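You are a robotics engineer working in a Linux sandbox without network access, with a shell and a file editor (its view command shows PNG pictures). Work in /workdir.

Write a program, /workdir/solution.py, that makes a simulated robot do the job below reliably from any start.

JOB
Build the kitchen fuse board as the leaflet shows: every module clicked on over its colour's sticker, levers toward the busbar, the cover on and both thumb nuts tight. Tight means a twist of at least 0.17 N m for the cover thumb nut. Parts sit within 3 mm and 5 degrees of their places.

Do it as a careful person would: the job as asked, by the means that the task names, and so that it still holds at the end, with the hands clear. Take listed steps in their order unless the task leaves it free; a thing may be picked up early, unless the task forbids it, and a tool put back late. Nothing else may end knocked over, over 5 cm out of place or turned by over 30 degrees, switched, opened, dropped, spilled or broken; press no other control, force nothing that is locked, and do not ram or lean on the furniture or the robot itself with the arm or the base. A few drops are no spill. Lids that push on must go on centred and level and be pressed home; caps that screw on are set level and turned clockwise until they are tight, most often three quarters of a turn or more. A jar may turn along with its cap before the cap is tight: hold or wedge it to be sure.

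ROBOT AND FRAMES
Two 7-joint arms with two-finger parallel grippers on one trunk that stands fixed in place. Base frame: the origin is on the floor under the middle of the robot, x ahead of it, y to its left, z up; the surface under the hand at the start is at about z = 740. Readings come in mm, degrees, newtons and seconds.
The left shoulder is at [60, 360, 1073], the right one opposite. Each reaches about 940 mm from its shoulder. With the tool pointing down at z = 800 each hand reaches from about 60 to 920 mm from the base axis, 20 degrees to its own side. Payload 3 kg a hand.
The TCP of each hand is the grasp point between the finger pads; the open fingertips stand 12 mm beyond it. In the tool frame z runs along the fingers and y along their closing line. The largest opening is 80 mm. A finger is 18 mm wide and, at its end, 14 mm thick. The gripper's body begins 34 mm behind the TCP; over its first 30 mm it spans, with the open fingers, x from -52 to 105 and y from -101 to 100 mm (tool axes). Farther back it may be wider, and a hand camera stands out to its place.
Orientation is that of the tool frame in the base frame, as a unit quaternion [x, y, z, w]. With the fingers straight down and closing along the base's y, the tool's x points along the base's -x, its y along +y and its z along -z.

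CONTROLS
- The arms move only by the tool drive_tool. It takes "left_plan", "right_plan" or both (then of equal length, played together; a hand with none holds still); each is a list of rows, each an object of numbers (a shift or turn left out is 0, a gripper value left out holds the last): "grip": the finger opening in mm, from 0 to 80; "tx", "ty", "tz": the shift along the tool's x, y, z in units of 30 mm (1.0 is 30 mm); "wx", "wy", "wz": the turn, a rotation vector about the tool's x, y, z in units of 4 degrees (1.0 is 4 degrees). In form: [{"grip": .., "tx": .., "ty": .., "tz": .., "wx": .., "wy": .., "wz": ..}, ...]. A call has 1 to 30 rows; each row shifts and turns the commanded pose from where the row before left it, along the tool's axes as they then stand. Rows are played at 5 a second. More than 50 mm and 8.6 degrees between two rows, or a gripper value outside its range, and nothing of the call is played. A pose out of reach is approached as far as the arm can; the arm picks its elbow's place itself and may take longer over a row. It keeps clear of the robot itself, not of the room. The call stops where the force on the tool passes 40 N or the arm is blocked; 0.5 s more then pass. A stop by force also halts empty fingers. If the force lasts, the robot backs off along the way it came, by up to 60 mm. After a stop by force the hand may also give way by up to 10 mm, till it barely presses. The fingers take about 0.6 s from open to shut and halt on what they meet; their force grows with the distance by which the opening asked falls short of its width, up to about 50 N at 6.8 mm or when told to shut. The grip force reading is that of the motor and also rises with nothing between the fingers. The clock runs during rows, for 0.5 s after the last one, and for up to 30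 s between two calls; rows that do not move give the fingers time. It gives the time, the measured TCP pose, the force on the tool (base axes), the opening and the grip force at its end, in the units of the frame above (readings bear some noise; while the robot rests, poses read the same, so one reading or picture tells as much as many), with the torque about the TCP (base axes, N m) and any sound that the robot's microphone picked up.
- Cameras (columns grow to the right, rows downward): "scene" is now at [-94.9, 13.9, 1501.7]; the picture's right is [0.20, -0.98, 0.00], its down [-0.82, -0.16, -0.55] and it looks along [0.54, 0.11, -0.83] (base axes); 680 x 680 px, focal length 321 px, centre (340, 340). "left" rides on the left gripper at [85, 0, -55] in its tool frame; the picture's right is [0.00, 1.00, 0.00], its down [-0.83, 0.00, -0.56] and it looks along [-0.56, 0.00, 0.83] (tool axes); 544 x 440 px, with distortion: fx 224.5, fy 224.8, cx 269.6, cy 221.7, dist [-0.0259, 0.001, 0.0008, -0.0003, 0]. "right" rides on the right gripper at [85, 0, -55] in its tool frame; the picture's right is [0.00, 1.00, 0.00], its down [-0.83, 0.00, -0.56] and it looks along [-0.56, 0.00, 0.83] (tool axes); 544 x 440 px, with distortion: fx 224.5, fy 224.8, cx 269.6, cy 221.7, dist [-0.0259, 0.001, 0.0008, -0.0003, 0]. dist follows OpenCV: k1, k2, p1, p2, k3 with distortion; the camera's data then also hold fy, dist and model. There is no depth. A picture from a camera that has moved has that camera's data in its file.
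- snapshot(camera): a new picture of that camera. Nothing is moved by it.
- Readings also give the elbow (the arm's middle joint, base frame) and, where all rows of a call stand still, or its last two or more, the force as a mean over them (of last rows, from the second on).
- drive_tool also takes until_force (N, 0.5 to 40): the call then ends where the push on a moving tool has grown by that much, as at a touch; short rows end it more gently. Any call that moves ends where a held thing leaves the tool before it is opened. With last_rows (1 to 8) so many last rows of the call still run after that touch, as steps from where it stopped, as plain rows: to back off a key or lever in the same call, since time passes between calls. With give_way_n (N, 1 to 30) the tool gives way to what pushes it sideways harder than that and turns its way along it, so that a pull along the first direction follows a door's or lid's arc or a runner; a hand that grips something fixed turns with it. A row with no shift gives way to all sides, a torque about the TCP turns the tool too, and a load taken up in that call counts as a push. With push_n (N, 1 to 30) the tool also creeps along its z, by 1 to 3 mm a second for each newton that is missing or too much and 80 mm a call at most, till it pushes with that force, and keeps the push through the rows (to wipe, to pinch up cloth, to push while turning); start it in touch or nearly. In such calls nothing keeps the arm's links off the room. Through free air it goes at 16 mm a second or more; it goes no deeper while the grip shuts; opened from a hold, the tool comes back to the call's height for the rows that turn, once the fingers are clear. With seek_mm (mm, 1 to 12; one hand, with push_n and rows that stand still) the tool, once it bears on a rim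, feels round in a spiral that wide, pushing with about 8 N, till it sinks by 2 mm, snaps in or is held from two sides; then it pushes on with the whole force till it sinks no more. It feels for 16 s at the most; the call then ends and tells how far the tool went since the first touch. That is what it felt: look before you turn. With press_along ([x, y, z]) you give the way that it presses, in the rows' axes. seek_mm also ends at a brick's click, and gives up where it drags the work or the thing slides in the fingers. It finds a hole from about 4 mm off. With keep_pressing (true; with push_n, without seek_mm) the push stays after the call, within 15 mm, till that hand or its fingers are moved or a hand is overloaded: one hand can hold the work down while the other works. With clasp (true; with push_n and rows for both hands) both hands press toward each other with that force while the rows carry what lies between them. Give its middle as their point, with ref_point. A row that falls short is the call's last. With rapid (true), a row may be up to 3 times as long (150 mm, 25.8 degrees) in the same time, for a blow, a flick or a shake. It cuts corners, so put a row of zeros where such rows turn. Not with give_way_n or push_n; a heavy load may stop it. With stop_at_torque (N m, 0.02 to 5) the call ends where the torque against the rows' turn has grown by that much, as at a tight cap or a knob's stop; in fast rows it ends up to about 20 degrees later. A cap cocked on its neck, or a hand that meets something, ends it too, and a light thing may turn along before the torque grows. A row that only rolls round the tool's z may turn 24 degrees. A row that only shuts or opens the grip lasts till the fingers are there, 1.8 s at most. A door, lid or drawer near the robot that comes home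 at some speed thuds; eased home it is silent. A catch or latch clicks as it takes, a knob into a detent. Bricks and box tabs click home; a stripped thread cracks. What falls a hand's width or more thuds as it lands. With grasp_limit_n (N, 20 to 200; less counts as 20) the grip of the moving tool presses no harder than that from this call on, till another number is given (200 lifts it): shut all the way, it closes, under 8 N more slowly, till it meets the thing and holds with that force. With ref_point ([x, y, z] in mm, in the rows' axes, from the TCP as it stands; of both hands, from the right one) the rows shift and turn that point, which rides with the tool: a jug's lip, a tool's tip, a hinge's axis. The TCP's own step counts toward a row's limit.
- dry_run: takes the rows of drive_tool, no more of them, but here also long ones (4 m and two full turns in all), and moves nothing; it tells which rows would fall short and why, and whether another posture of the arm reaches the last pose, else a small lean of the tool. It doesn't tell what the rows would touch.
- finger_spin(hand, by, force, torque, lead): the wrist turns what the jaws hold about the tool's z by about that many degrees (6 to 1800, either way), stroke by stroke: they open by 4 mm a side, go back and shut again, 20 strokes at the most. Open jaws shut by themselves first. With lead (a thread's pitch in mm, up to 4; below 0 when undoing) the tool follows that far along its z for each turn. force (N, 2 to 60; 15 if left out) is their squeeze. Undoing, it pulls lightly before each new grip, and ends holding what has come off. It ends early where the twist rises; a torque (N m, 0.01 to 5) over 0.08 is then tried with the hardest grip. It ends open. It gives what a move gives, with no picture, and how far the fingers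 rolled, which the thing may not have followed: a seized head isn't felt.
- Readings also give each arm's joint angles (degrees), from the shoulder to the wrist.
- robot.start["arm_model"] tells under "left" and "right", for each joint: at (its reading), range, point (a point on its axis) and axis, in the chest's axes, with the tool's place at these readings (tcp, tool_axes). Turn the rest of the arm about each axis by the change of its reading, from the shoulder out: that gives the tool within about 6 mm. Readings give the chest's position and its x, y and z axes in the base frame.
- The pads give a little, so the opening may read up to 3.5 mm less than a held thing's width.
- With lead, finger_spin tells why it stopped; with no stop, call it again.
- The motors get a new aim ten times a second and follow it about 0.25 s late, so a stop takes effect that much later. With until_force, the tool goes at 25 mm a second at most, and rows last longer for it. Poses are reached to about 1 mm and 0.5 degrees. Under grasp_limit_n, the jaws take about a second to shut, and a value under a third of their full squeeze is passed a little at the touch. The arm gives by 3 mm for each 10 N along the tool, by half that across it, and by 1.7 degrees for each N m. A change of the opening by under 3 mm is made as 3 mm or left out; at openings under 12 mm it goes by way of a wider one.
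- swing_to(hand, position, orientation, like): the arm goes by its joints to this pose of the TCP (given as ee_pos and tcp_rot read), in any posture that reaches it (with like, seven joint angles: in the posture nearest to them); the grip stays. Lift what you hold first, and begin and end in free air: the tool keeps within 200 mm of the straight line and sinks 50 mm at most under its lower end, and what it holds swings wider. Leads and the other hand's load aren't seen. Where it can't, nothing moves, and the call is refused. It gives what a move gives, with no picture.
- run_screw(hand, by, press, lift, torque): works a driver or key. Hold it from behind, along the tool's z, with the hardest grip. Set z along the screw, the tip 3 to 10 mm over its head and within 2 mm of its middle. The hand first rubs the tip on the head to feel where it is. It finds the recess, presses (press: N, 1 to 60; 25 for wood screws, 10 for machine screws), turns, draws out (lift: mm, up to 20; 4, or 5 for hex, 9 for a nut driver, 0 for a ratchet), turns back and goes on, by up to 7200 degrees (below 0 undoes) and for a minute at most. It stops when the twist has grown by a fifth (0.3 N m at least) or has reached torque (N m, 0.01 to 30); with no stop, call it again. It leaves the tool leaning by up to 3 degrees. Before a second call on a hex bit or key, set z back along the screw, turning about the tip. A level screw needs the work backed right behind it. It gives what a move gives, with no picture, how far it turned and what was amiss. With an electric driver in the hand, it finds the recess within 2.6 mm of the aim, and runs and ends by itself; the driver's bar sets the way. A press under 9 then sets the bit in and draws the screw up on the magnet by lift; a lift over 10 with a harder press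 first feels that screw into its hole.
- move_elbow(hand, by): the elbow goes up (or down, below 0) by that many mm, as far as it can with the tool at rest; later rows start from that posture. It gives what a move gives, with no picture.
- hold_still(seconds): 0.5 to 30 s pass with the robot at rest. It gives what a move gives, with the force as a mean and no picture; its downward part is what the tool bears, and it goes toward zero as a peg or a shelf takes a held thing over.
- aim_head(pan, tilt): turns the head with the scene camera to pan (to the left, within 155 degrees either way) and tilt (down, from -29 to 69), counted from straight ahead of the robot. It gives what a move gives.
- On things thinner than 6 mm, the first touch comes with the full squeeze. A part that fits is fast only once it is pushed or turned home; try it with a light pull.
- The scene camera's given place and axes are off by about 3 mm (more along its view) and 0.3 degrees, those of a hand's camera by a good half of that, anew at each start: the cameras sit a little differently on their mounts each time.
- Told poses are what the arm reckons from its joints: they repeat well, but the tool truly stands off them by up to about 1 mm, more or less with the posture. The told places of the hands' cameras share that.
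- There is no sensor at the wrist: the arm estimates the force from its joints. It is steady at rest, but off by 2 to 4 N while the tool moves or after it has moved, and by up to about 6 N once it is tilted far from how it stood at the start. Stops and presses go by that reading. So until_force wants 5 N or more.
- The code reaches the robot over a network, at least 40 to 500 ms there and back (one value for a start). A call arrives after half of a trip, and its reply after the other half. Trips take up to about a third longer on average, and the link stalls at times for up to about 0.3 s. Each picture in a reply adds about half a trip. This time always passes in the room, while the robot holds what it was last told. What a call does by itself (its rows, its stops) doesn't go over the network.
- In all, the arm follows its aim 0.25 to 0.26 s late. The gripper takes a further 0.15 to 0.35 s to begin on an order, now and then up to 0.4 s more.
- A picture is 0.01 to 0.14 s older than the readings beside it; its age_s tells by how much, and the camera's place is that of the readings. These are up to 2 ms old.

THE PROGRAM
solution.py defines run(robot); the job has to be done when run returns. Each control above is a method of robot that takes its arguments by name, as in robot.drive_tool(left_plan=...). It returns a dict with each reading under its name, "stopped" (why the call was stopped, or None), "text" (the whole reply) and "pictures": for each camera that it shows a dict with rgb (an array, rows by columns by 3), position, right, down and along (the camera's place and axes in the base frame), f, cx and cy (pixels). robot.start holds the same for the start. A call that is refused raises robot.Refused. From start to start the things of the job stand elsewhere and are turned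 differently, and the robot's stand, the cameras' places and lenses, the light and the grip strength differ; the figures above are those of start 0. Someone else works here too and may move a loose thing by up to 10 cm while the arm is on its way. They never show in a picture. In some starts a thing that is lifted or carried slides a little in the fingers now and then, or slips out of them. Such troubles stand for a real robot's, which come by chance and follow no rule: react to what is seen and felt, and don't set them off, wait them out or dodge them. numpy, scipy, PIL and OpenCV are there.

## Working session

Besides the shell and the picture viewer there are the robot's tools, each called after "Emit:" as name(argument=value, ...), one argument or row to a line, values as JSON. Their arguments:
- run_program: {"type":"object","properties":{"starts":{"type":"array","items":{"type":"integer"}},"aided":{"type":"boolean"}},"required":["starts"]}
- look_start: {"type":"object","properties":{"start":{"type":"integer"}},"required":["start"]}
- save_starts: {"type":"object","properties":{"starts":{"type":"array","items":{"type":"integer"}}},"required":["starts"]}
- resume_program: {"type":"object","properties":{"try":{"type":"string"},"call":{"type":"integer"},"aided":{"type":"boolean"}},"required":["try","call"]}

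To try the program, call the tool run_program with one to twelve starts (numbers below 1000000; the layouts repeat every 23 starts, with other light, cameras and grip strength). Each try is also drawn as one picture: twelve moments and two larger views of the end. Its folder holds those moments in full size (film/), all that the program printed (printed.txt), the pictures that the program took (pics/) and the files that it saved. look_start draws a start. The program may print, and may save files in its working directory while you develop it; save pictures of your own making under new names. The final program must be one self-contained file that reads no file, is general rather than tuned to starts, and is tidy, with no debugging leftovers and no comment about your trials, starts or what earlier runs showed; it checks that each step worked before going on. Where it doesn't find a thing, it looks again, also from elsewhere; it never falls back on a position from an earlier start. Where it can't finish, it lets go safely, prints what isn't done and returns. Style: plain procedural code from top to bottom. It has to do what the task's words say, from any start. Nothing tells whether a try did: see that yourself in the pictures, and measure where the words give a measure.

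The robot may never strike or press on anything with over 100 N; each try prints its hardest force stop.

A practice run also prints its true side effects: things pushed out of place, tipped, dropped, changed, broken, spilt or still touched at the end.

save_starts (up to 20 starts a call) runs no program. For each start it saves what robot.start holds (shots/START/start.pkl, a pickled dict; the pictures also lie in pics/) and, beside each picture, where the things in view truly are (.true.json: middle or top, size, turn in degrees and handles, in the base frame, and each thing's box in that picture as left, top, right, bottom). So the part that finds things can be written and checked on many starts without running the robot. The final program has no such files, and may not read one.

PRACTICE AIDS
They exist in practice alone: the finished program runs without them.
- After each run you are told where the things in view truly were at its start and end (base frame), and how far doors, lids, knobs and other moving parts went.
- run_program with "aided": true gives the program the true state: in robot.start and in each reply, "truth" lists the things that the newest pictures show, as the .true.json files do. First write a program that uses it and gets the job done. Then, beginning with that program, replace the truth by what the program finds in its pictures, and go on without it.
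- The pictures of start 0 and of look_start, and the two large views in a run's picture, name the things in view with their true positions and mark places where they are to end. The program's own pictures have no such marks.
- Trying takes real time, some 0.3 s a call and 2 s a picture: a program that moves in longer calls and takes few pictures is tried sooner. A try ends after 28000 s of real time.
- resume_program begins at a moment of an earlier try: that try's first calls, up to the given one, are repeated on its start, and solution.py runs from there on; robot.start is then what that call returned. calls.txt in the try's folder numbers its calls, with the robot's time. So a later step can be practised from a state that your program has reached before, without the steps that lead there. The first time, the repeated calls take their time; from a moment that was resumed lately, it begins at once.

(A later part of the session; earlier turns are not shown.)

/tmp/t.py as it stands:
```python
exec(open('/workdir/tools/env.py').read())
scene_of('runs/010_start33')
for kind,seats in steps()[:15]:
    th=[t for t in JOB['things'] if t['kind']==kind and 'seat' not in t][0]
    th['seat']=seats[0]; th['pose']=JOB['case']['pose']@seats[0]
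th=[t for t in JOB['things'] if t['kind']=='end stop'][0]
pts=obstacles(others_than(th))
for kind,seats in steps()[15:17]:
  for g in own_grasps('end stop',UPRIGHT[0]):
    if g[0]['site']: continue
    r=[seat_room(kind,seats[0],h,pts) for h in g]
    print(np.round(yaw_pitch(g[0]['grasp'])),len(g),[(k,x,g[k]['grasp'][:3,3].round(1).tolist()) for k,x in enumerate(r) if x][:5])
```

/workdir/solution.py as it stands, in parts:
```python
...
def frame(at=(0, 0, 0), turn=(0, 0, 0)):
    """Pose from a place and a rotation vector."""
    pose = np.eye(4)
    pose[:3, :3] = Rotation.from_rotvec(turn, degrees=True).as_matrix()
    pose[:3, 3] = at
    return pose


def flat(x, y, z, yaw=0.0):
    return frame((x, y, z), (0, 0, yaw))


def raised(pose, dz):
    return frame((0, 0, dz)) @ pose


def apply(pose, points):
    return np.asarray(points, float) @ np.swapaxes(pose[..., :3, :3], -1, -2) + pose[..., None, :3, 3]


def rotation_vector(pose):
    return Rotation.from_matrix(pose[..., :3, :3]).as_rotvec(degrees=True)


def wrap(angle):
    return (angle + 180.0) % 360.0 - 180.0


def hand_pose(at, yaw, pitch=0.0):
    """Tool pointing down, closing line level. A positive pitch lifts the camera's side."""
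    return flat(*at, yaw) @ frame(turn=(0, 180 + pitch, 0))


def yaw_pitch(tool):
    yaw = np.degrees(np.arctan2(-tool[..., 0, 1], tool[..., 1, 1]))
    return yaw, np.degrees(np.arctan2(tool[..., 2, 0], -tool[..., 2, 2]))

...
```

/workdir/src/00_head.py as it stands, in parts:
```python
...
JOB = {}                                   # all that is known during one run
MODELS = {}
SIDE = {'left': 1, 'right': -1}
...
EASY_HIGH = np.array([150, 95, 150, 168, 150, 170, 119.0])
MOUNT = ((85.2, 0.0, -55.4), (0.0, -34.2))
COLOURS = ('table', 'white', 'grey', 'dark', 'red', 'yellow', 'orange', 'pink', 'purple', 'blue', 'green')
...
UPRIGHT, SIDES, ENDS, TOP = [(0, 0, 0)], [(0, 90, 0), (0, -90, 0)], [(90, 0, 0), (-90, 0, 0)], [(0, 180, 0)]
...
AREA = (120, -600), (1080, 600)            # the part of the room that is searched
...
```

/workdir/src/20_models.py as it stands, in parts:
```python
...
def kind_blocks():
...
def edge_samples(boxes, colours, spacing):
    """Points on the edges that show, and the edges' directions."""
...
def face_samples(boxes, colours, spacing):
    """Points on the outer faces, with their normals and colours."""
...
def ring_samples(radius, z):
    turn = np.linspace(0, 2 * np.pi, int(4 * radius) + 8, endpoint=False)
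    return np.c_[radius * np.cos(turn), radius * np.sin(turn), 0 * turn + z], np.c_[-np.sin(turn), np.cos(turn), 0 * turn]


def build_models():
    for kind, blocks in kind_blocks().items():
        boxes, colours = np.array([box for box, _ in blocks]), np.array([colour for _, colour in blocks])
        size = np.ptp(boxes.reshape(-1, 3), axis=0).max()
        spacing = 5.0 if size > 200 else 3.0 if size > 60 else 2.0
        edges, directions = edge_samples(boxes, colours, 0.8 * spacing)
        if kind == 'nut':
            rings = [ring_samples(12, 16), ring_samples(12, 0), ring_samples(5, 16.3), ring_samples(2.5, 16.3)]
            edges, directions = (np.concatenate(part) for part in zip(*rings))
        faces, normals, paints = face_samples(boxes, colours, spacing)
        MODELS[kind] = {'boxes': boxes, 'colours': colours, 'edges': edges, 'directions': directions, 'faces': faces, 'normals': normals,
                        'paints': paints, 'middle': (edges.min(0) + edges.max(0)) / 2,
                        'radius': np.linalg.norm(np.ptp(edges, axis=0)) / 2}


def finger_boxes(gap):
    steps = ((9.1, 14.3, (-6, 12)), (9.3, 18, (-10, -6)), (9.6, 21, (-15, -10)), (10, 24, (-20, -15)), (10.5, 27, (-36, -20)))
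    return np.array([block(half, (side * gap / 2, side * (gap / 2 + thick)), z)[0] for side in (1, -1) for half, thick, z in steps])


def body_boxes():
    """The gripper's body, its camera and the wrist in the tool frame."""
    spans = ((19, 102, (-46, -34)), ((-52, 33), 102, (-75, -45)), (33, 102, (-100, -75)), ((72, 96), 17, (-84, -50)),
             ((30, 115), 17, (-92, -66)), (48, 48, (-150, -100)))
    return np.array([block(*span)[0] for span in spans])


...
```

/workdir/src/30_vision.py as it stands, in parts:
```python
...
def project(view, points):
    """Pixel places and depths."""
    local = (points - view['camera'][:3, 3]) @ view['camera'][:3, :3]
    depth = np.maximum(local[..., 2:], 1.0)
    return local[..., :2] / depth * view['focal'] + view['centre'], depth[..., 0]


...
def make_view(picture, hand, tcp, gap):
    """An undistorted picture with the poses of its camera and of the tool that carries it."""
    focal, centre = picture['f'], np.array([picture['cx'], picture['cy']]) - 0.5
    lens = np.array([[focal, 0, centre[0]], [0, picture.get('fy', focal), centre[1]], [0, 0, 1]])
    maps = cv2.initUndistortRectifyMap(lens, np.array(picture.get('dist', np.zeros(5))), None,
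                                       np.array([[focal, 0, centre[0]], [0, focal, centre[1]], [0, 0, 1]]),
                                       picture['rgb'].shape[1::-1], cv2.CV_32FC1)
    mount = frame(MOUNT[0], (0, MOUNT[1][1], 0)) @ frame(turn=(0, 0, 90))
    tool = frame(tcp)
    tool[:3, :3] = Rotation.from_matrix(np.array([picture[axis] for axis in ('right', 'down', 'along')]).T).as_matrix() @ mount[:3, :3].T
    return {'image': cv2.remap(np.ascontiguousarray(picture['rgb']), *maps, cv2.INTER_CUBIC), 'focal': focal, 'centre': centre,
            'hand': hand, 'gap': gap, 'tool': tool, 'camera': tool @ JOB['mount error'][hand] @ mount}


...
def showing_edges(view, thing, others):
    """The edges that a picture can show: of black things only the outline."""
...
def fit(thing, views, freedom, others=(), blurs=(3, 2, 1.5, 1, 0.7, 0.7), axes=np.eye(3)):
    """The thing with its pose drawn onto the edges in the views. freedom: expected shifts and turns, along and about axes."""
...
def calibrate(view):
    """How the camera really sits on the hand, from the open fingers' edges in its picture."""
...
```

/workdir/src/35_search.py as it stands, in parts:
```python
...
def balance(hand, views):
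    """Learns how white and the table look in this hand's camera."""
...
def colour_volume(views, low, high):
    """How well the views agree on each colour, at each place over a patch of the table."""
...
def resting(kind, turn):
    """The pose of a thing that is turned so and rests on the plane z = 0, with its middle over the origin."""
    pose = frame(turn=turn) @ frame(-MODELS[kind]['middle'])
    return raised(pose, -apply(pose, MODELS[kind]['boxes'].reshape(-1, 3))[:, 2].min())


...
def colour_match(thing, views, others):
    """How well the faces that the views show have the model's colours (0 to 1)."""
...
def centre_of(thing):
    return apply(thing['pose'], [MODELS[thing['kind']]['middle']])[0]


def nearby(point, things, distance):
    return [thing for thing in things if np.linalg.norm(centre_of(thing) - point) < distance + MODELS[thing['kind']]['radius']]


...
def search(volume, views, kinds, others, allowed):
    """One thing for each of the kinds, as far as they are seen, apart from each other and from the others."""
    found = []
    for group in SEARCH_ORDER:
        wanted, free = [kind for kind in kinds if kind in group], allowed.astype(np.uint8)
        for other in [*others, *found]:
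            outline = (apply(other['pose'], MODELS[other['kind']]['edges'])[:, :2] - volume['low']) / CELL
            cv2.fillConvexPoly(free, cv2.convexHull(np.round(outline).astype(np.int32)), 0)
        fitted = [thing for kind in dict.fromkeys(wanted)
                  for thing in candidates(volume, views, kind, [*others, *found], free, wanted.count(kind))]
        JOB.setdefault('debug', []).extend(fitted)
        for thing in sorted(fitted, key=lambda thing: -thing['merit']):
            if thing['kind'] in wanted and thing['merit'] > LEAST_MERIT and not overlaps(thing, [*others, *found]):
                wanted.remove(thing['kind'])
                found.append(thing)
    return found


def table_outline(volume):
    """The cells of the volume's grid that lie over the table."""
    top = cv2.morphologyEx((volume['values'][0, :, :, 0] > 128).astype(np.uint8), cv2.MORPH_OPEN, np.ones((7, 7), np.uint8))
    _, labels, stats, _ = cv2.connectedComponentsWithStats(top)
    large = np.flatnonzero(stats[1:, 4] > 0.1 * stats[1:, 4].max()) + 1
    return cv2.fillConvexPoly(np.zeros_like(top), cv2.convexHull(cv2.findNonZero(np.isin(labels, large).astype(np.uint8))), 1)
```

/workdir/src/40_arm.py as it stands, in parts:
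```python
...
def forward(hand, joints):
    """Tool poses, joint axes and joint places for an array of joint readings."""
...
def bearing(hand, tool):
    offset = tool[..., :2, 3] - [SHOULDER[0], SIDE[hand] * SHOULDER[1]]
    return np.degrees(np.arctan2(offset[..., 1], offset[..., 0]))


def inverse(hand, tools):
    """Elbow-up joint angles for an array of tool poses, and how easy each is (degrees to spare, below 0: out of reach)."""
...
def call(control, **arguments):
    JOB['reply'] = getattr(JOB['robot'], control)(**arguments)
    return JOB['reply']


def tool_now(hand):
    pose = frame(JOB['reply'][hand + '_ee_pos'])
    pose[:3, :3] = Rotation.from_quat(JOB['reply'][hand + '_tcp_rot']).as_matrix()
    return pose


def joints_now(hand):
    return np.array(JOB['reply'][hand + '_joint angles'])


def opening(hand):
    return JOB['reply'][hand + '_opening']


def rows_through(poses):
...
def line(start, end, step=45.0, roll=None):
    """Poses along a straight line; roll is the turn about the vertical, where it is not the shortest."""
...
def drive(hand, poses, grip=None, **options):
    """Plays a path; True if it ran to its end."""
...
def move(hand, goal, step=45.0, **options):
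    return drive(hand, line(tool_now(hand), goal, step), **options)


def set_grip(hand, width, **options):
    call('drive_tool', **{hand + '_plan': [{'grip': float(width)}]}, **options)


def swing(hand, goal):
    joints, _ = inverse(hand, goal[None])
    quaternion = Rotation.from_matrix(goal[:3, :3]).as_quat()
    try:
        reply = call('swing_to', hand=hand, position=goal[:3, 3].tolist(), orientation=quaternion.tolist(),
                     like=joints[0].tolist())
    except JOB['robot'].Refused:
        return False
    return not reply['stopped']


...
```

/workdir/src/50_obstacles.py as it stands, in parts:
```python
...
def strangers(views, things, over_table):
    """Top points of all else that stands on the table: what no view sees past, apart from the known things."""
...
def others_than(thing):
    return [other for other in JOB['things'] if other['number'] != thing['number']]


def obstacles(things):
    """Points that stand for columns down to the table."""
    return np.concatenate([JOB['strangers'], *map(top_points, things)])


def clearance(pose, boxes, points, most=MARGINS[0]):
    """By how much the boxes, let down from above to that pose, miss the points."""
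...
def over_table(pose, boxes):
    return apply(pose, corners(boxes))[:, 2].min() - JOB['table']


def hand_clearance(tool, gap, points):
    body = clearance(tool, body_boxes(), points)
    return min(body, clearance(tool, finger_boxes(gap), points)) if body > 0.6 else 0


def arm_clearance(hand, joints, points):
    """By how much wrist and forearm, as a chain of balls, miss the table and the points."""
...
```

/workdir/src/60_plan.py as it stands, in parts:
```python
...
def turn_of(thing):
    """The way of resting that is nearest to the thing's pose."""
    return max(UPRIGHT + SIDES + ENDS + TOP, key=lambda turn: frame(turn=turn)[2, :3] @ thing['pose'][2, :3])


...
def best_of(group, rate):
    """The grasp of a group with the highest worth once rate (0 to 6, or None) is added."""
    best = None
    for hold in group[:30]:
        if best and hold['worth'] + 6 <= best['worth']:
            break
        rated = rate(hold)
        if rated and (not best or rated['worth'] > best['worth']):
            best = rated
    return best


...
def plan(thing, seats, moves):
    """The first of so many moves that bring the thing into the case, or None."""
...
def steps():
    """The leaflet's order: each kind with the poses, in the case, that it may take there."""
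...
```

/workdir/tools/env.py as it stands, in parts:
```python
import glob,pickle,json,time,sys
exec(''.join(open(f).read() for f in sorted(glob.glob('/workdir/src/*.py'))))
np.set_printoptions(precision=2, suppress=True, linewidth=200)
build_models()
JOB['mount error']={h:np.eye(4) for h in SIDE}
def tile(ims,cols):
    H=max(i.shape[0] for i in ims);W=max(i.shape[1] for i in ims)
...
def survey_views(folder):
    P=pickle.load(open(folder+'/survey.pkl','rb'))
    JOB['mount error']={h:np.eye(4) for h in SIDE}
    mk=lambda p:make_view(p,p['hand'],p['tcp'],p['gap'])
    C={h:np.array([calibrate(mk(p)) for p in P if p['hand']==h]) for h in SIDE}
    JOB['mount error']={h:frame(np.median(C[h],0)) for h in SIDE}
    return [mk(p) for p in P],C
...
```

```bash
cd /workdir && python - <<'E'
import re
def sub(f,a,b):
    s=open(f).read(); assert a in s,(f,a); open(f,'w').write(s.replace(a,b))
sub('src/20_models.py',"""    steps = ((9.1, 14.3, (-6, 12)), (9.3, 18, (-10, -6)), (9.6, 21, (-15, -10)), (10, 24, (-20, -15)), (10.5, 27, (-36, -20)))
""","""    steps = ((9.1, 14.3, (-6, 12)), (9.3, 18, (-10, -6)), (9.6, 21, (-15, -10)), (10, 24, (-20, -15)), (10.3, 25.5, (-25, -20)),
             (10.5, 26.5, (-36, -25)))
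""")
s=open('src/20_models.py').read()
i=s.index('def build_models'); j=s.index('def finger_boxes')
s=s[:i]+'''def build_model(kind, blocks):
    boxes, colours = np.array([box for box, _ in blocks]), np.array([colour for _, colour in blocks])
    size = np.ptp(boxes.reshape(-1, 3), axis=0).max()
    spacing = 5.0 if size > 200 else 3.0 if size > 60 else 2.0
    edges, directions = edge_samples(boxes, colours, 0.8 * spacing)
    if kind == 'nut':
        rings = [ring_samples(12, 16), ring_samples(12, 0), ring_samples(5, 16.3), ring_samples(2.5, 16.3)]
        edges, directions = (np.concatenate(part) for part in zip(*rings))
    faces, normals, paints = face_samples(boxes, colours, spacing)
    MODELS[kind] = {'boxes': boxes, 'colours': colours, 'edges': edges, 'directions': directions, 'faces': faces, 'normals': normals,
                    'paints': paints, 'middle': (edges.min(0) + edges.max(0)) / 2, 'radius': np.linalg.norm(np.ptp(edges, axis=0)) / 2}


def add_to_case(kind, seat):
    """From now on the thing counts as a part of the case."""
    case, part = MODELS['case'], MODELS[kind]
    build_model('case', [*zip(case['boxes'], case['colours']), *zip(np.sort(apply(seat, part['boxes']), 1), part['colours'])])


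'''+s[j:]
open('src/20_models.py','w').write(s)
sub('tools/env.py','build_models()','for _k,_b in kind_blocks().items(): build_model(_k,_b)')
sub('src/60_plan.py','for hold in group[:30]:','for hold in group:')
sub('src/35_search.py',"        JOB.setdefault('debug', []).extend(fitted)\n","        JOB.setdefault('debug', []).extend(fitted)  #dev\n")
sub('src/30_vision.py',"""    mount = frame(MOUNT[0], (0, MOUNT[1][1], 0)) @ frame(turn=(0, 0, 90))
    tool = frame(tcp)
    tool[:3, :3] = Rotation.from_matrix(np.array([picture[axis] for axis in ('right', 'down', 'along')]).T).as_matrix() @ mount[:3, :3].T
""","""    axes = Rotation.from_matrix(np.array([picture[axis] for axis in ('right', 'down', 'along')]).T).as_matrix()
    tool = frame(tcp)
    tool[:3, :3] = axes @ JOB['mounts'][hand][:3, :3].T
""")
sub('src/30_vision.py',"tool @ JOB['mount error'][hand] @ mount}","tool @ JOB['mounts'][hand]}")
sub('src/00_head.py',"MOUNT = ((85.2, 0.0, -55.4), (0.0, -34.2))","CAMERA_AT, CAMERA_LEAN = (85.2, 0.0, -55.4), -34.2")
sub('tools/env.py',"JOB['mount error']={h:np.eye(4) for h in SIDE}\ndef tile","M0=frame(CAMERA_AT,(0,CAMERA_LEAN,0))@frame(turn=(0,0,90)); JOB['mounts']={h:M0 for h in SIDE}\ndef tile")
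sub('tools/env.py',"    JOB['mount error']={h:np.eye(4) for h in SIDE}\n","    JOB['mounts']={h:M0 for h in SIDE}\n")
sub('tools/env.py',"JOB['mount error']={h:frame(np.median(C[h],0)) for h in SIDE}","JOB['mounts']={h:frame(np.median(C[h],0))@M0 for h in SIDE}")
s=open('src/40_arm.py').read()
i=s.index('def swing(hand')
s=s[:i]+'''def settle(hand, goal):
    """Aims at the goal again until the tool stands there."""
    for _ in range(4):
        if not move(hand, goal):
            return False
        if np.linalg.norm(tool_now(hand)[:3, 3] - goal[:3, 3]) < 0.35:
            break
    return True


def swing(hand, goal, joints):
    quaternion = Rotation.from_matrix(goal[:3, :3]).as_quat()
    try:
        reply = call('swing_to', hand=hand, position=goal[:3, 3].tolist(), orientation=quaternion.tolist(), like=joints.tolist())
    except JOB['robot'].Refused as refusal:
        note('swing refused', refusal)  #dev
        return False
    return not reply['stopped']


def line_to(hand, goal):
    """Poses along a straight line to the goal, turning the way that keeps the wrist within its range."""
    start, joints = tool_now(hand), inverse(hand, goal[None])[0][0]
    expected = SIDE[hand] * (joints[6] - joints_now(hand)[6]) + bearing(hand, goal) - bearing(hand, start)
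    return line(start, goal, roll=expected + wrap(yaw_pitch(goal)[0] - yaw_pitch(start)[0] - expected))


def move_both(goals):
    rows = {hand: rows_through(line_to(hand, goal)) for hand, goal in goals.items()}
    count = max(map(len, rows.values())) + 1
    rows = {hand: part + [{}] * (count - len(part)) for hand, part in rows.items()}
    for first in range(0, count, 30):
        call('drive_tool', **{hand + '_plan': part[first:first + 30] for hand, part in rows.items()})
'''
s=s.replace("""    JOB['reply'] = getattr(JOB['robot'], control)(**arguments)
""","""    JOB['reply'] = getattr(JOB['robot'], control)(**arguments)
    log_call(control, arguments)  #dev
""")
open('src/40_arm.py','w').write(s)
E
cat >> src/00_head.py <<'E'

# Where the left hand stands for each survey picture (x, y, yaw, pitch); the right hand stands 400 mm to its right.
SURVEY = ((330, 300, 0, 20), (330, 100, 0, 20), (500, 100, 0, 34), (500, 300, 0, 34), (620, 300, 180, 34), (620, 100, 180, 34),
          (800, 100, 180, 34), (800, 300, 180, 34))
SURVEY_HEIGHT = 1050
PARK = (330, 450, 1120)
# How far above its seat a thing begins to enter it.
ENTRY = {'grommet': 23, 'busbar': 13, 'earth bar': 8, 'neutral bar': 8, 'nut': 14}
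E
cat > src/70_survey.py <<'E'

# ---------------------------------------------------------------- looking round and getting about

def look(hand):
    picture = JOB['robot'].snapshot(camera=hand)['pictures'][hand]
    JOB['calls'] += 1  #dev
    return make_view(picture, hand, JOB['reply'][hand + '_ee_pos'], opening(hand))


def standing():
    """All known things but the one in the hand."""
    return others_than(JOB['load']) if JOB['load'] else JOB['things']


def way_is_clear(hand, start, end, points):
    """Whether hand, arm and load miss everything while the joints go from start to end."""
    joints, load = np.linspace(start, end, int(abs(end - start).max() / 4) + 2), JOB['load']
    for angles, tool in zip(joints, raised(forward(hand, joints)[0], -10)):
        if load:
            pose, boxes = tool @ np.linalg.inv(load['grasp']), MODELS[load['kind']]['boxes']
            if over_table(pose, boxes) < 12 or clearance(pose, boxes, points) < 12:
                return False
        if over_table(tool, body_boxes()) < 30 or hand_clearance(tool, opening(hand), points) < 12 or arm_clearance(hand, angles, points) < 0:
            return False
    return True


def travel(hand, goal):
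    """Up as far as needed, across, and down to the goal; True if the tool got there."""
    points, lifts = obstacles(standing()), np.arange(0, 361, 30)
    ends, end_spare = inverse(hand, np.array([raised(goal, lift) for lift in lifts]))
    for _ in range(4):
        here = tool_now(hand)
        starts, start_spare = inverse(hand, np.array([raised(here, lift) for lift in lifts]))
        starts[0], start_spare[0] = joints_now(hand), 1
        pairs = sorted(((a, b) for a in np.flatnonzero(start_spare > 0) for b in np.flatnonzero(end_spare > 0)), key=sum)
        highest = pairs[-1] if pairs else (0, 0)
        first, last = next((pair for pair in pairs if way_is_clear(hand, starts[pair[0]], ends[pair[1]], points)), highest)
        note('travel', hand, goal[:3, 3], np.round(yaw_pitch(goal)), 'lifts', lifts[first], lifts[last], 'HIGHEST' if (first, last) == highest else '')  #dev
        if first == 0:
            break
        move(hand, raised(here, lifts[first]))
    above = raised(goal, lifts[last])
    if not swing(hand, above, ends[last]) and not drive(hand, line_to(hand, above)):
        return False
    return move(hand, goal)


def park(hand):
    goal = hand_pose((PARK[0], SIDE[hand] * PARK[1], PARK[2]), 0)
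    if np.linalg.norm(tool_now(hand)[:3, 3] - goal[:3, 3]) > 30:
        travel(hand, goal)


def use(hand):
    """Gets the other arm out of the way."""
    park('left' if hand == 'right' else 'right')
    JOB['hand'] = hand


def survey_poses(x, y, yaw, pitch):
    return {hand: hand_pose((x, y - 400 * (hand == 'right'), SURVEY_HEIGHT), yaw, pitch) for hand in SIDE}


def survey_pictures():
    """Pictures of the whole table from both hands."""
    if JOB['things']:
        for hand in sorted(SIDE, key=lambda hand: hand != JOB['hand']):
            travel(hand, survey_poses(*SURVEY[0])[hand])
    else:
        move_both({hand: raised(tool_now(hand), max(0, SURVEY_HEIGHT - tool_now(hand)[2, 3])) for hand in SIDE})
    call('drive_tool', left_plan=[{'grip': 80.0}], right_plan=[{'grip': 80.0}])
    views = []
    for station in SURVEY:
        move_both(survey_poses(*station))
        views += [look(hand) for hand in SIDE]
    return views


def learn_cameras(views):
    for hand in SIDE:
        own = [view for view in views if view['hand'] == hand]
        JOB['mounts'][hand] = frame(np.median([calibrate(view) for view in own], 0)) @ JOB['mounts'][hand]
        for view in own:
            view['camera'] = view['tool'] @ JOB['mounts'][hand]
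        balance(hand, views)


def survey():
    """Finds the case, the parts that are still to go in, and all else that is in the way."""
    views = survey_pictures()
    if not JOB['tints']:
        learn_cameras(views)
    volume = colour_volume(views, *AREA)
    JOB['over table'] = table_outline(volume)
    found = search(volume, views, ['case'] + [kind for kind, _ in JOB['to do']], [], JOB['over table'])
    JOB['things'] = [dict(thing, number=number) for number, thing in enumerate(found)]
    JOB['case'] = next((thing for thing in JOB['things'] if thing['kind'] == 'case'), None)
    JOB['strangers'] = strangers(views, found, JOB['over table'])
    log_survey()  #dev
E
cat > src/80_handle.py <<'E'

# ---------------------------------------------------------------- taking, carrying and setting down

def level(thing):
    """The thing's pose without the small errors of height and tilt that one picture leaves."""
    rest = resting(thing['kind'], turn_of(thing))
    turn = thing['pose'] @ np.linalg.inv(rest)
    return flat(*centre_of(thing)[:2], JOB['table'], np.degrees(np.arctan2(turn[1, 0], turn[0, 0]))) @ rest


def seen_again(thing, views):
    """Corrects the thing's pose from the views; False if it is not there."""
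    around = nearby(centre_of(thing), others_than(thing), 200)
    fitted = fit(thing, views, np.array([3, 3, 0.5, 0.1, 0.1, 5]), around, blurs=(5, 3, 2, 1.5, 1, 0.7, 0.7))
    colour = colour_match(fitted, views, around)
    log_fit('seen', views[-1], thing, fitted, around, colour)  #dev
    if fitted['sharpness'] * colour < 0.1:
        return False
    thing['pose'] = level(fitted)
    return True


def take(thing, option):
    """Looks at the thing from close by and grips it; True if it is in the hand."""
    hand, grasp = option['hand'], option['grasp']
    use(hand)
    set_grip(hand, option['gap'])
    if not travel(hand, raised(thing['pose'] @ grasp, 90)) or not seen_again(thing, [look(hand)]):
        return False
    if not settle(hand, raised(thing['pose'] @ grasp, 28)) or not seen_again(thing, [look(hand)]):
        return False
    goal = thing['pose'] @ grasp
    if move(hand, raised(goal, 22)) and move(hand, goal, step=8, until_force=9) and settle(hand, goal):
        set_grip(hand, 0)
        note('gripped', opening(hand), 'of', option['width'], 'force', JOB['reply'][hand + '_grasp_force'])  #dev
        if -4.5 < opening(hand) - option['width'] < 2:
            JOB['load'] = dict(thing, grasp=grasp, width=opening(hand))
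            return True
        set_grip(hand, option['gap'])
    move(hand, raised(tool_now(hand), 60))
    return False


def held():
    """The load where the hand has it now."""
    return dict(JOB['load'], pose=tool_now(JOB['hand']) @ np.linalg.inv(JOB['load']['grasp']))


def still_held():
    return abs(opening(JOB['hand']) - JOB['load']['width']) < 2.5


def see_load(view):
    """Corrects where the load sits between the fingers; False if it is gone."""
    load = JOB['load']
    start = dict(load, pose=view['tool'] @ np.linalg.inv(load['grasp']))
    fitted = fit(start, [view], np.array([2, 0.4, 2, 0.4, 3, 0.4]), blurs=(5, 3, 2, 1.5, 1, 0.7, 0.7), axes=view['tool'][:3, :3])
    log_fit('load', view, start, fitted, [], colour_match(fitted, [view], []))  #dev
    load['grasp'] = np.linalg.inv(fitted['pose']) @ view['tool']
    return still_held()


def let_go(gap):
    """Opens the fingers and notes where the load is left."""
    for thing in JOB['things']:
        if thing['number'] == JOB['load']['number']:
            thing['pose'] = level(held())
    set_grip(JOB['hand'], gap)
    JOB['load'] = None


def set_down(option):
    """Stands the load on an open place; True if it got there."""
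    hand = JOB['hand']
    if not travel(hand, raised(option['goal'] @ JOB['load']['grasp'], 30)) or not see_load(look(hand)):
        return False
    goal = option['goal'] @ JOB['load']['grasp']
    move(hand, raised(goal, 6))
    move(hand, raised(goal, -1.5), step=2, until_force=6)
    note('set down', tool_now(hand)[:3, 3] - goal[:3, 3], JOB['reply'][hand + '_contact_force'])  #dev
    let_go(option['gap'])
    return move(hand, raised(tool_now(hand), 40))


# ---------------------------------------------------------------- putting things into the case

def see_case(view):
    """The case's pose as this picture shows it, or None."""
    case, around = JOB['case'], [held()] if JOB['load'] else []
    around += nearby(centre_of(case), [thing for thing in standing() if thing is not case], 200)
    fitted = fit(case, [view], np.array([3, 3, 0.8, 0.15, 0.15, 2]), around, blurs=(4, 3, 2, 1.5, 1, 0.7, 0.7))
    log_fit('case', view, case, fitted, around, colour_match(fitted, [view], around))  #dev
    if fitted['sharpness'] < 0.2:
        return None
    case['pose'] = level(fitted)
    return fitted['pose']


def line_up(seat):
    """Brings the load, by sight, to that pose in the case; gives the case's pose, or None."""
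    hand = JOB['hand']
    for _ in range(3):
        view = look(hand)
        case = see_case(view) if see_load(view) else None
        if case is None:
            return None
        goal = case @ seat @ JOB['load']['grasp']
        miss = np.linalg.norm(goal[:3, 3] - tool_now(hand)[:3, 3])
        note('line up miss', goal[:3, 3] - tool_now(hand)[:3, 3])  #dev
        if not settle(hand, goal):
            return None
        if miss < 2.5:
            break
    return case


def aside(kind, seat):
    """By how much a thing keeps away from its neighbours on its way down to the rail."""
    on_rail = kind.endswith('module') or kind == 'end stop'
    return frame((-3 if seat[0, 3] < -100 else 3, 1.5, 0) if on_rail else (0, 0, 0))


def insert(seat):
    """Puts the load into its seat and presses it home."""
    hand, kind = JOB['hand'], JOB['load']['kind']
    entry = ENTRY.get(kind, 6)
    if not travel(hand, JOB['case']['pose'] @ aside(kind, seat) @ raised(seat, 85) @ JOB['load']['grasp']):
        return False
    view = look(hand)
    case = see_case(view) if see_load(view) else None
    if case is None or not settle(hand, case @ aside(kind, seat) @ raised(seat, 80) @ JOB['load']['grasp']):
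        return False
    move(hand, case @ aside(kind, seat) @ raised(seat, entry + 3) @ JOB['load']['grasp'], step=8, until_force=9)
    case = line_up(raised(seat, entry + 3))
    if case is None:
        return False
    goal = case @ seat @ JOB['load']['grasp']
    return experiment(hand, kind, seat, case, goal)  #dev
E
cat > src/90_run.py <<'E'

# ---------------------------------------------------------------- the job

def begin(robot):
    start = robot.start
    chest = frame(start['chest position'])
    chest[:3, :3] = np.array(start['chest axes']).T
    mount = frame(CAMERA_AT, (0, CAMERA_LEAN, 0)) @ frame(turn=(0, 0, 90))
    JOB.update({'robot': robot, 'reply': start, 'arms': start['arm_model'], 'chest': chest, 'mounts': dict.fromkeys(SIDE, mount),
                'tints': {}, 'table': 740.3, 'things': [], 'load': None, 'hand': 'left', 'to do': steps()})
    for kind, blocks in kind_blocks().items():
        build_model(kind, blocks)


def next_move(kind, seats):
    """A thing of that kind and the move that brings it nearer to its seat, or None."""
    for moves in (1, 2, 3):
        options = [(thing, plan(thing, seats, moves)) for thing in JOB['things'] if thing['kind'] == kind]
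        options = [entry for entry in options if entry[1]]
        if options:
            return max(options, key=lambda entry: entry[1]['worth'])
    return None


def install(kind, seats):
    for _ in range(6):
        choice = next_move(kind, seats)
        log_choice(kind, choice)  #dev
        if not choice or not take(*choice):
            survey()
            continue
        thing, option = choice
        if 'seat' not in option:
            if not set_down(option):
                return False
        elif insert(option['seat']):
            JOB['things'] = others_than(thing)
            add_to_case(kind, option['seat'])
            return True
        else:
            return False
    return False


def run(robot):
    if not resumed(robot):  #dev
        begin(robot)
        survey()
    while JOB['to do']:
        checkpoint()  #dev
        if not install(*JOB['to do'][0]):
            break
        JOB['to do'].pop(0)
    print('left to do', [kind for kind, _ in JOB['to do']])
E
cat > exp/dev.py <<'E'

import json, pickle, time, os
np.set_printoptions(precision=1, suppress=True, linewidth=250)
JOB['calls'] = 0
LOG = open('log.txt', 'w') if os.environ.get('OFFLINE') is None else None
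RESUME = None
def note(*a):
    s = '[%d %.0fs] ' % (JOB['calls'], JOB.get('reply', {}).get('t', 0)) + ' '.join(str(x) for x in a)
    if LOG: LOG.write(s + '\n'); LOG.flush()
    else: print(s)
def extra():
    r = JOB['reply']
    return [l[:260] for l in r['text'].split('\n') if l and not l.startswith(('left_', 'right_', 'chest', 'head', 't:', 'left joints', 'right joints', 'stops so far'))]
def log_call(control, arguments):
    JOB['calls'] += 1
    ex = extra()
    if ex: note('   !', control, {k: v for k, v in arguments.items() if k in ('until_force', 'push_n', 'seek_mm')}, ex)
def shot(name, view, things, others=()):
    s = 2
    im = cv2.resize((255 * (view['image'][:400] / 255) ** .75).astype(np.uint8), None, fx=s, fy=s, interpolation=cv2.INTER_CUBIC)
    for k, t in enumerate(things):
        P = apply(t['pose'], MODELS[t['kind']]['edges'])
        for q in (project(view, P[showing_edges(view, t, others)])[0] + .5) * s - .5:
            cv2.circle(im, (int(q[0] * 16), int(q[1] * 16)), 10, ((255, 0, 0), (0, 255, 255))[k % 2], -1, cv2.LINE_AA, 4)
    cv2.imwrite('v%04d_%s.jpg' % (JOB['calls'], name), im[:, :, ::-1])
def log_fit(tag, view, start, fitted, around, colour):
    ax = view['tool'][:3, :3] if tag == 'load' else np.eye(3)
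    note('  fit', tag, start['kind'], 'shift', (centre_of(fitted) - centre_of(start)) @ ax, 'turn', rotation_vector(fitted['pose'] @ np.linalg.inv(start['pose'])) @ ax,
         'sharp %.2f colour %.2f n %d' % (fitted['sharpness'], colour, fitted['samples']), 'doubt', np.round(fitted['doubt'], 2).tolist())
    shot(tag, view, [fitted], around)
    with open('fits.pkl', 'ab') as f:
        pickle.dump({'call': JOB['calls'], 'tag': tag, 'kind': start['kind'], 'start': start['pose'], 'pose': fitted['pose'], 'left': len(JOB['to do']),
                     'view': {k: view[k] for k in ('focal', 'centre', 'hand', 'gap', 'tool', 'camera')}, 'around': [{'kind': t['kind'], 'pose': t['pose']} for t in around]}, f)
def log_survey():
    JOB.pop('debug', None)
    note('survey:', '; '.join('%s %s %s %.2f' % (t['kind'], centre_of(t)[:2].round().astype(int), 'up' if turn_of(t) in UPRIGHT else turn_of(t), t['merit']) for t in JOB['things']))
    missing = [k for k, _ in JOB['to do']]
    for t in JOB['things']:
        if t['kind'] in missing: missing.remove(t['kind'])
    print('survey at call', JOB['calls'], 'missing', missing)
def log_choice(kind, choice):
    if not choice: note('=== ', kind, 'NO PLAN'); print(kind, 'NO PLAN'); return
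    th, o = choice; a = yaw_pitch(th['pose'] @ o['grasp']); b = yaw_pitch(o['goal'] @ o['grasp'])
    note('=== ', kind, centre_of(th), '%s site %d %s y%d p%d > y%d p%d slack %d worth %.0f' % (o['hand'], o['site'], o['grasp'][:3, 3].round(1), *np.round(a), *np.round(b), o['gap'] - o['width'], o['worth']), 'SEAT' if 'seat' in o else 'to %s' % o['goal'][:2, 3])
def checkpoint():
    state = {k: v for k, v in JOB.items() if k not in ('robot', 'reply')}
    pickle.dump(state, open('state%04d.pkl' % JOB['calls'], 'wb'))
    note('checkpoint', JOB['to do'][0][0] if JOB['to do'] else '', 'cpu %.0f' % time.process_time())
def resumed(robot):
    if RESUME is None: return False
    import base64, zlib
    JOB.update(pickle.loads(zlib.decompress(base64.b64decode(RESUME))), robot=robot, reply=robot.start)
    for kind, blocks in kind_blocks().items(): build_model(kind, blocks)
    done = steps()[:len(steps()) - len(JOB['to do'])]
    for kind, seats in done: add_to_case(kind, seats[0])
    JOB['to do'] = steps()[len(done):]
    return True
def rep(tag, goal=None):
    h = JOB['hand']; r = JOB['reply']; t = tool_now(h); C = JOB['case']['pose'][:3, :3]
    note('##', tag, 'off', (t[:3, 3] - goal[:3, 3]) @ C, 'turn', rotation_vector(t @ np.linalg.inv(goal)) @ C, 'F', np.array(r[h + '_contact_force']) @ C, 'T', np.round(np.array(r[h + '_wrist_torque']) @ C, 2).tolist(), 'op', r[h + '_opening'])
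E
cat > exp/e8.py <<'E'
def experiment(hand, kind, seat, case, goal):
    if kind in ('cover', 'nut'): return False
    rep('above', goal)
    move(hand, raised(goal, -3), step=3, until_force=7); rep('down', goal)
    down = (tool_now(hand)[:3, :3].T @ [0, 0, -1]).tolist()
    if tool_now(hand)[2, 3] - goal[2, 3] > 4.5:
        call('drive_tool', **{hand + '_plan': [{}] * 3}, push_n=10, seek_mm=3, press_along=down); rep('seek', goal)
    for f in (10, 20, 30):
        call('drive_tool', **{hand + '_plan': [{}] * 6}, push_n=f, press_along=down); rep('push %d' % f, goal)
        if 'click' in JOB['reply']['text']: break
    call('hold_still', seconds=0.5); rep('rest', goal)
    view = look(hand); see_load(view); c = see_case(view)
    if c is not None:
        e = np.linalg.inv(c) @ held()['pose']; note('   in case', e[:3, 3] - seat[:3, 3], rotation_vector(e @ np.linalg.inv(seat)))
    width = JOB['load']['width']
    let_go(width + 6); rep('open', goal)
    move(hand, raised(tool_now(hand), 45))
    view = look(hand); c = see_case(view)
    if c is not None:
        st = {'kind': kind, 'pose': c @ seat}
        f = fit(st, [view], np.array([2, 2, 2, 2, 2, 2.]), [JOB['case']]); log_fit('after', view, st, f, [JOB['case']], 0)
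        e = np.linalg.inv(c) @ f['pose']; note('   seated', e[:3, 3] - seat[:3, 3], rotation_vector(e @ np.linalg.inv(seat)))
    return True
E
cat > build.sh <<'E'
#!/bin/bash
# ./build.sh [exp files]   dev build;  RES=runs/x/stateNNNN.pkl ./build.sh ... embeds a state;  ./build.sh final
cd /workdir
if [ "$1" = final ]; then cat src/*.py | python tools/strip.py > solution.py
else cat src/*.py exp/dev.py > solution.py; for f in "$@"; do cat exp/$f.py >> solution.py; done
  if [ -n "$RES" ]; then python -c "import base64,zlib;print('RESUME =',base64.b64encode(zlib.compress(open('$RES','rb').read())))" >> solution.py; fi
fi
python -m py_compile solution.py; python -m pyflakes solution.py 2>/dev/null
E
sed -i "s#^exec(''.join(open(f).read() for f in sorted(glob.glob('/workdir/src/\*.py'))))#import os; os.environ['OFFLINE']='1'\nexec(''.join(open(f).read() for f in sorted(glob.glob('/workdir/src/*.py'))+['/workdir/exp/dev.py']))#" tools/env.py; head -4 tools/env.py; ./build.sh e8; python /tmp/t.py | cut -c1-150 | head -10
```

```text
import glob,pickle,json,time,sys
import os; os.environ['OFFLINE']='1'
exec(''.join(open(f).read() for f in sorted(glob.glob('/workdir/src/*.py'))+['/workdir/exp/dev.py']))
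np.set_printoptions(precision=2, suppress=True, linewidth=200)
[-0. -0.] 60 [(43, 0.6, [-6.0, 0.0, 41.5]), (55, 0.6, [-8.0, 0.0, 41.5]), (57, 1.5, [-6.0, 0.0, 43.5])]
[-0. 15.] 63 []
[ -0. -15.] 63 [(30, 0.6, [-8.0, 0.0, 33.5]), (38, 0.6, [-8.0, 0.0, 36.5]), (45, 0.6, [-8.0, 0.0, 39.5]), (47, 0.6, [-10.0, 0.0, 33.5]), (51, 1.5, [-1
[-0. 30.] 58 []
[ -0. -30.] 58 [(41, 0.6, [-10.0, 0.0, 30.0]), (42, 0.6, [-10.0, 0.0, 33.5]), (50, 0.6, [-10.0, 0.0, 36.5]), (55, 0.6, [-10.0, 0.0, 39.5])]
[180.  -0.] 60 [(42, 0.6, [-6.0, 0.0, 41.5]), (56, 1.5, [-6.0, 0.0, 43.5])]
[180.  15.] 63 [(30, 0.6, [-8.0, 0.0, 33.5]), (38, 0.6, [-8.0, 0.0, 36.5]), (45, 0.6, [-8.0, 0.0, 39.5]), (47, 0.6, [-10.0, 0.0, 33.5]), (51, 1.5, [-1
[180. -15.] 63 []
[180.  30.] 58 [(41, 0.6, [-10.0, 0.0, 30.0]), (42, 0.6, [-10.0, 0.0, 33.5]), (50, 0.6, [-10.0, 0.0, 36.5]), (55, 0.6, [-10.0, 0.0, 39.5])]
[180. -30.] 58 []
```

Emit:
run_program(
  starts=[23],
)

```text
start 23: the program ran to its end; ended at 423 s after 282 calls; force stops 0; side effects: board neutral is still touched; picture: runs/011_start23/film.png
truly, at the start (base frame, mm): fuse board case middle [552.0, 125.0, 776.0], turned 177.0 degrees; cable entry grommet middle [640.0, 247.0, 751.0], turned 120.0 degrees; cable entry grommet middle [599.0, 337.0, 751.0], turned 61.0 degrees; cable entry grommet middle [307.0, 60.0, 751.0], turned 79.0 degrees; yellow busbar middle [338.0, 179.0, 753.0], turned -96.0 degrees; fuse board cover middle [571.0, -58.0, 754.0], turned -180.0 degrees; red isolator middle [354.0, -53.0, 758.0], turned -171.0 degrees; yellow safety trip middle [245.0, -46.0, 758.0], turned -46.0 degrees; black hob breaker middle [794.0, -4.0, 777.0], turned 169.0 degrees; purple oven breaker middle [788.0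, 150.0, 777.0], turned 166.0 degrees; blue worktop breaker middle [354.0, 51.0, 777.0], turned 169.0 degrees; orange washer breaker middle [731.0, 273.0, 777.0], turned 168.0 degrees; pink fridge breaker middle [851.0, -17.0, 777.0], turned 161.0 degrees; green lighting breaker middle [715.0, 126.0, 777.0], turned -180.0 degrees; blanking module middle [874.0, 373.0, 749.0], turned 116.0 degrees; rail end stop middle [849.0, 271.0, 759.0], turned -165.0 degrees
truly, at the end (base frame, mm): fuse board case middle [547.0, 126.0, 776.0], turned 175.0 degrees; cable entry grommet middle [541.0, 48.0, 758.0], turned -5.0 degrees; cable entry grommet middle [596.0, 45.0, 758.0], turned 176.0 degrees; fuse board cover middle [571.0, -59.0, 754.0], turned -180.0 degrees; red isolator middle [354.0, -53.0, 758.0], turned -171.0 degrees; yellow safety trip middle [245.0, -46.0, 758.0], turned -46.0 degrees; black hob breaker middle [794.0, -4.0, 777.0], turned 169.0 degrees; purple oven breaker middle [788.0, 150.0, 777.0], turned 166.0 degrees; blue worktop breaker middle [354.0, 51.0, 777.0], turned 169.0 degrees; orange washer breaker middle [731.0, 273.0, 777.0], turned 168.0 degrees; pink fridge breaker middle [851.0, -17.0, 777.0], turned 161.0 degrees; blanking module middle [874.0, 373.0, 749.0], turned 116.0 degrees; rail end stop middle [849.0, 271.0, 759.0], turned -165.0 degrees; cover thumb nut middle [395.0, 299.0, 748.0], turned 109.0 degrees; rail end stop middle [837.0, 201.0, 759.0], turned 175.0 degrees; green earth bar middle [471.0, 286.0, 747.0], turned -110.0 degrees
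survey at call 26 missing []
survey at call 115 missing []
left to do ['neutral bar', 'earth bar', 'red module', 'yellow module', 'dark module', 'purple module', 'blue module', 'orange module', 'pink module', 'green module', 'white module', 'end stop', 'end stop', 'cover', 'nut', 'nut']
```

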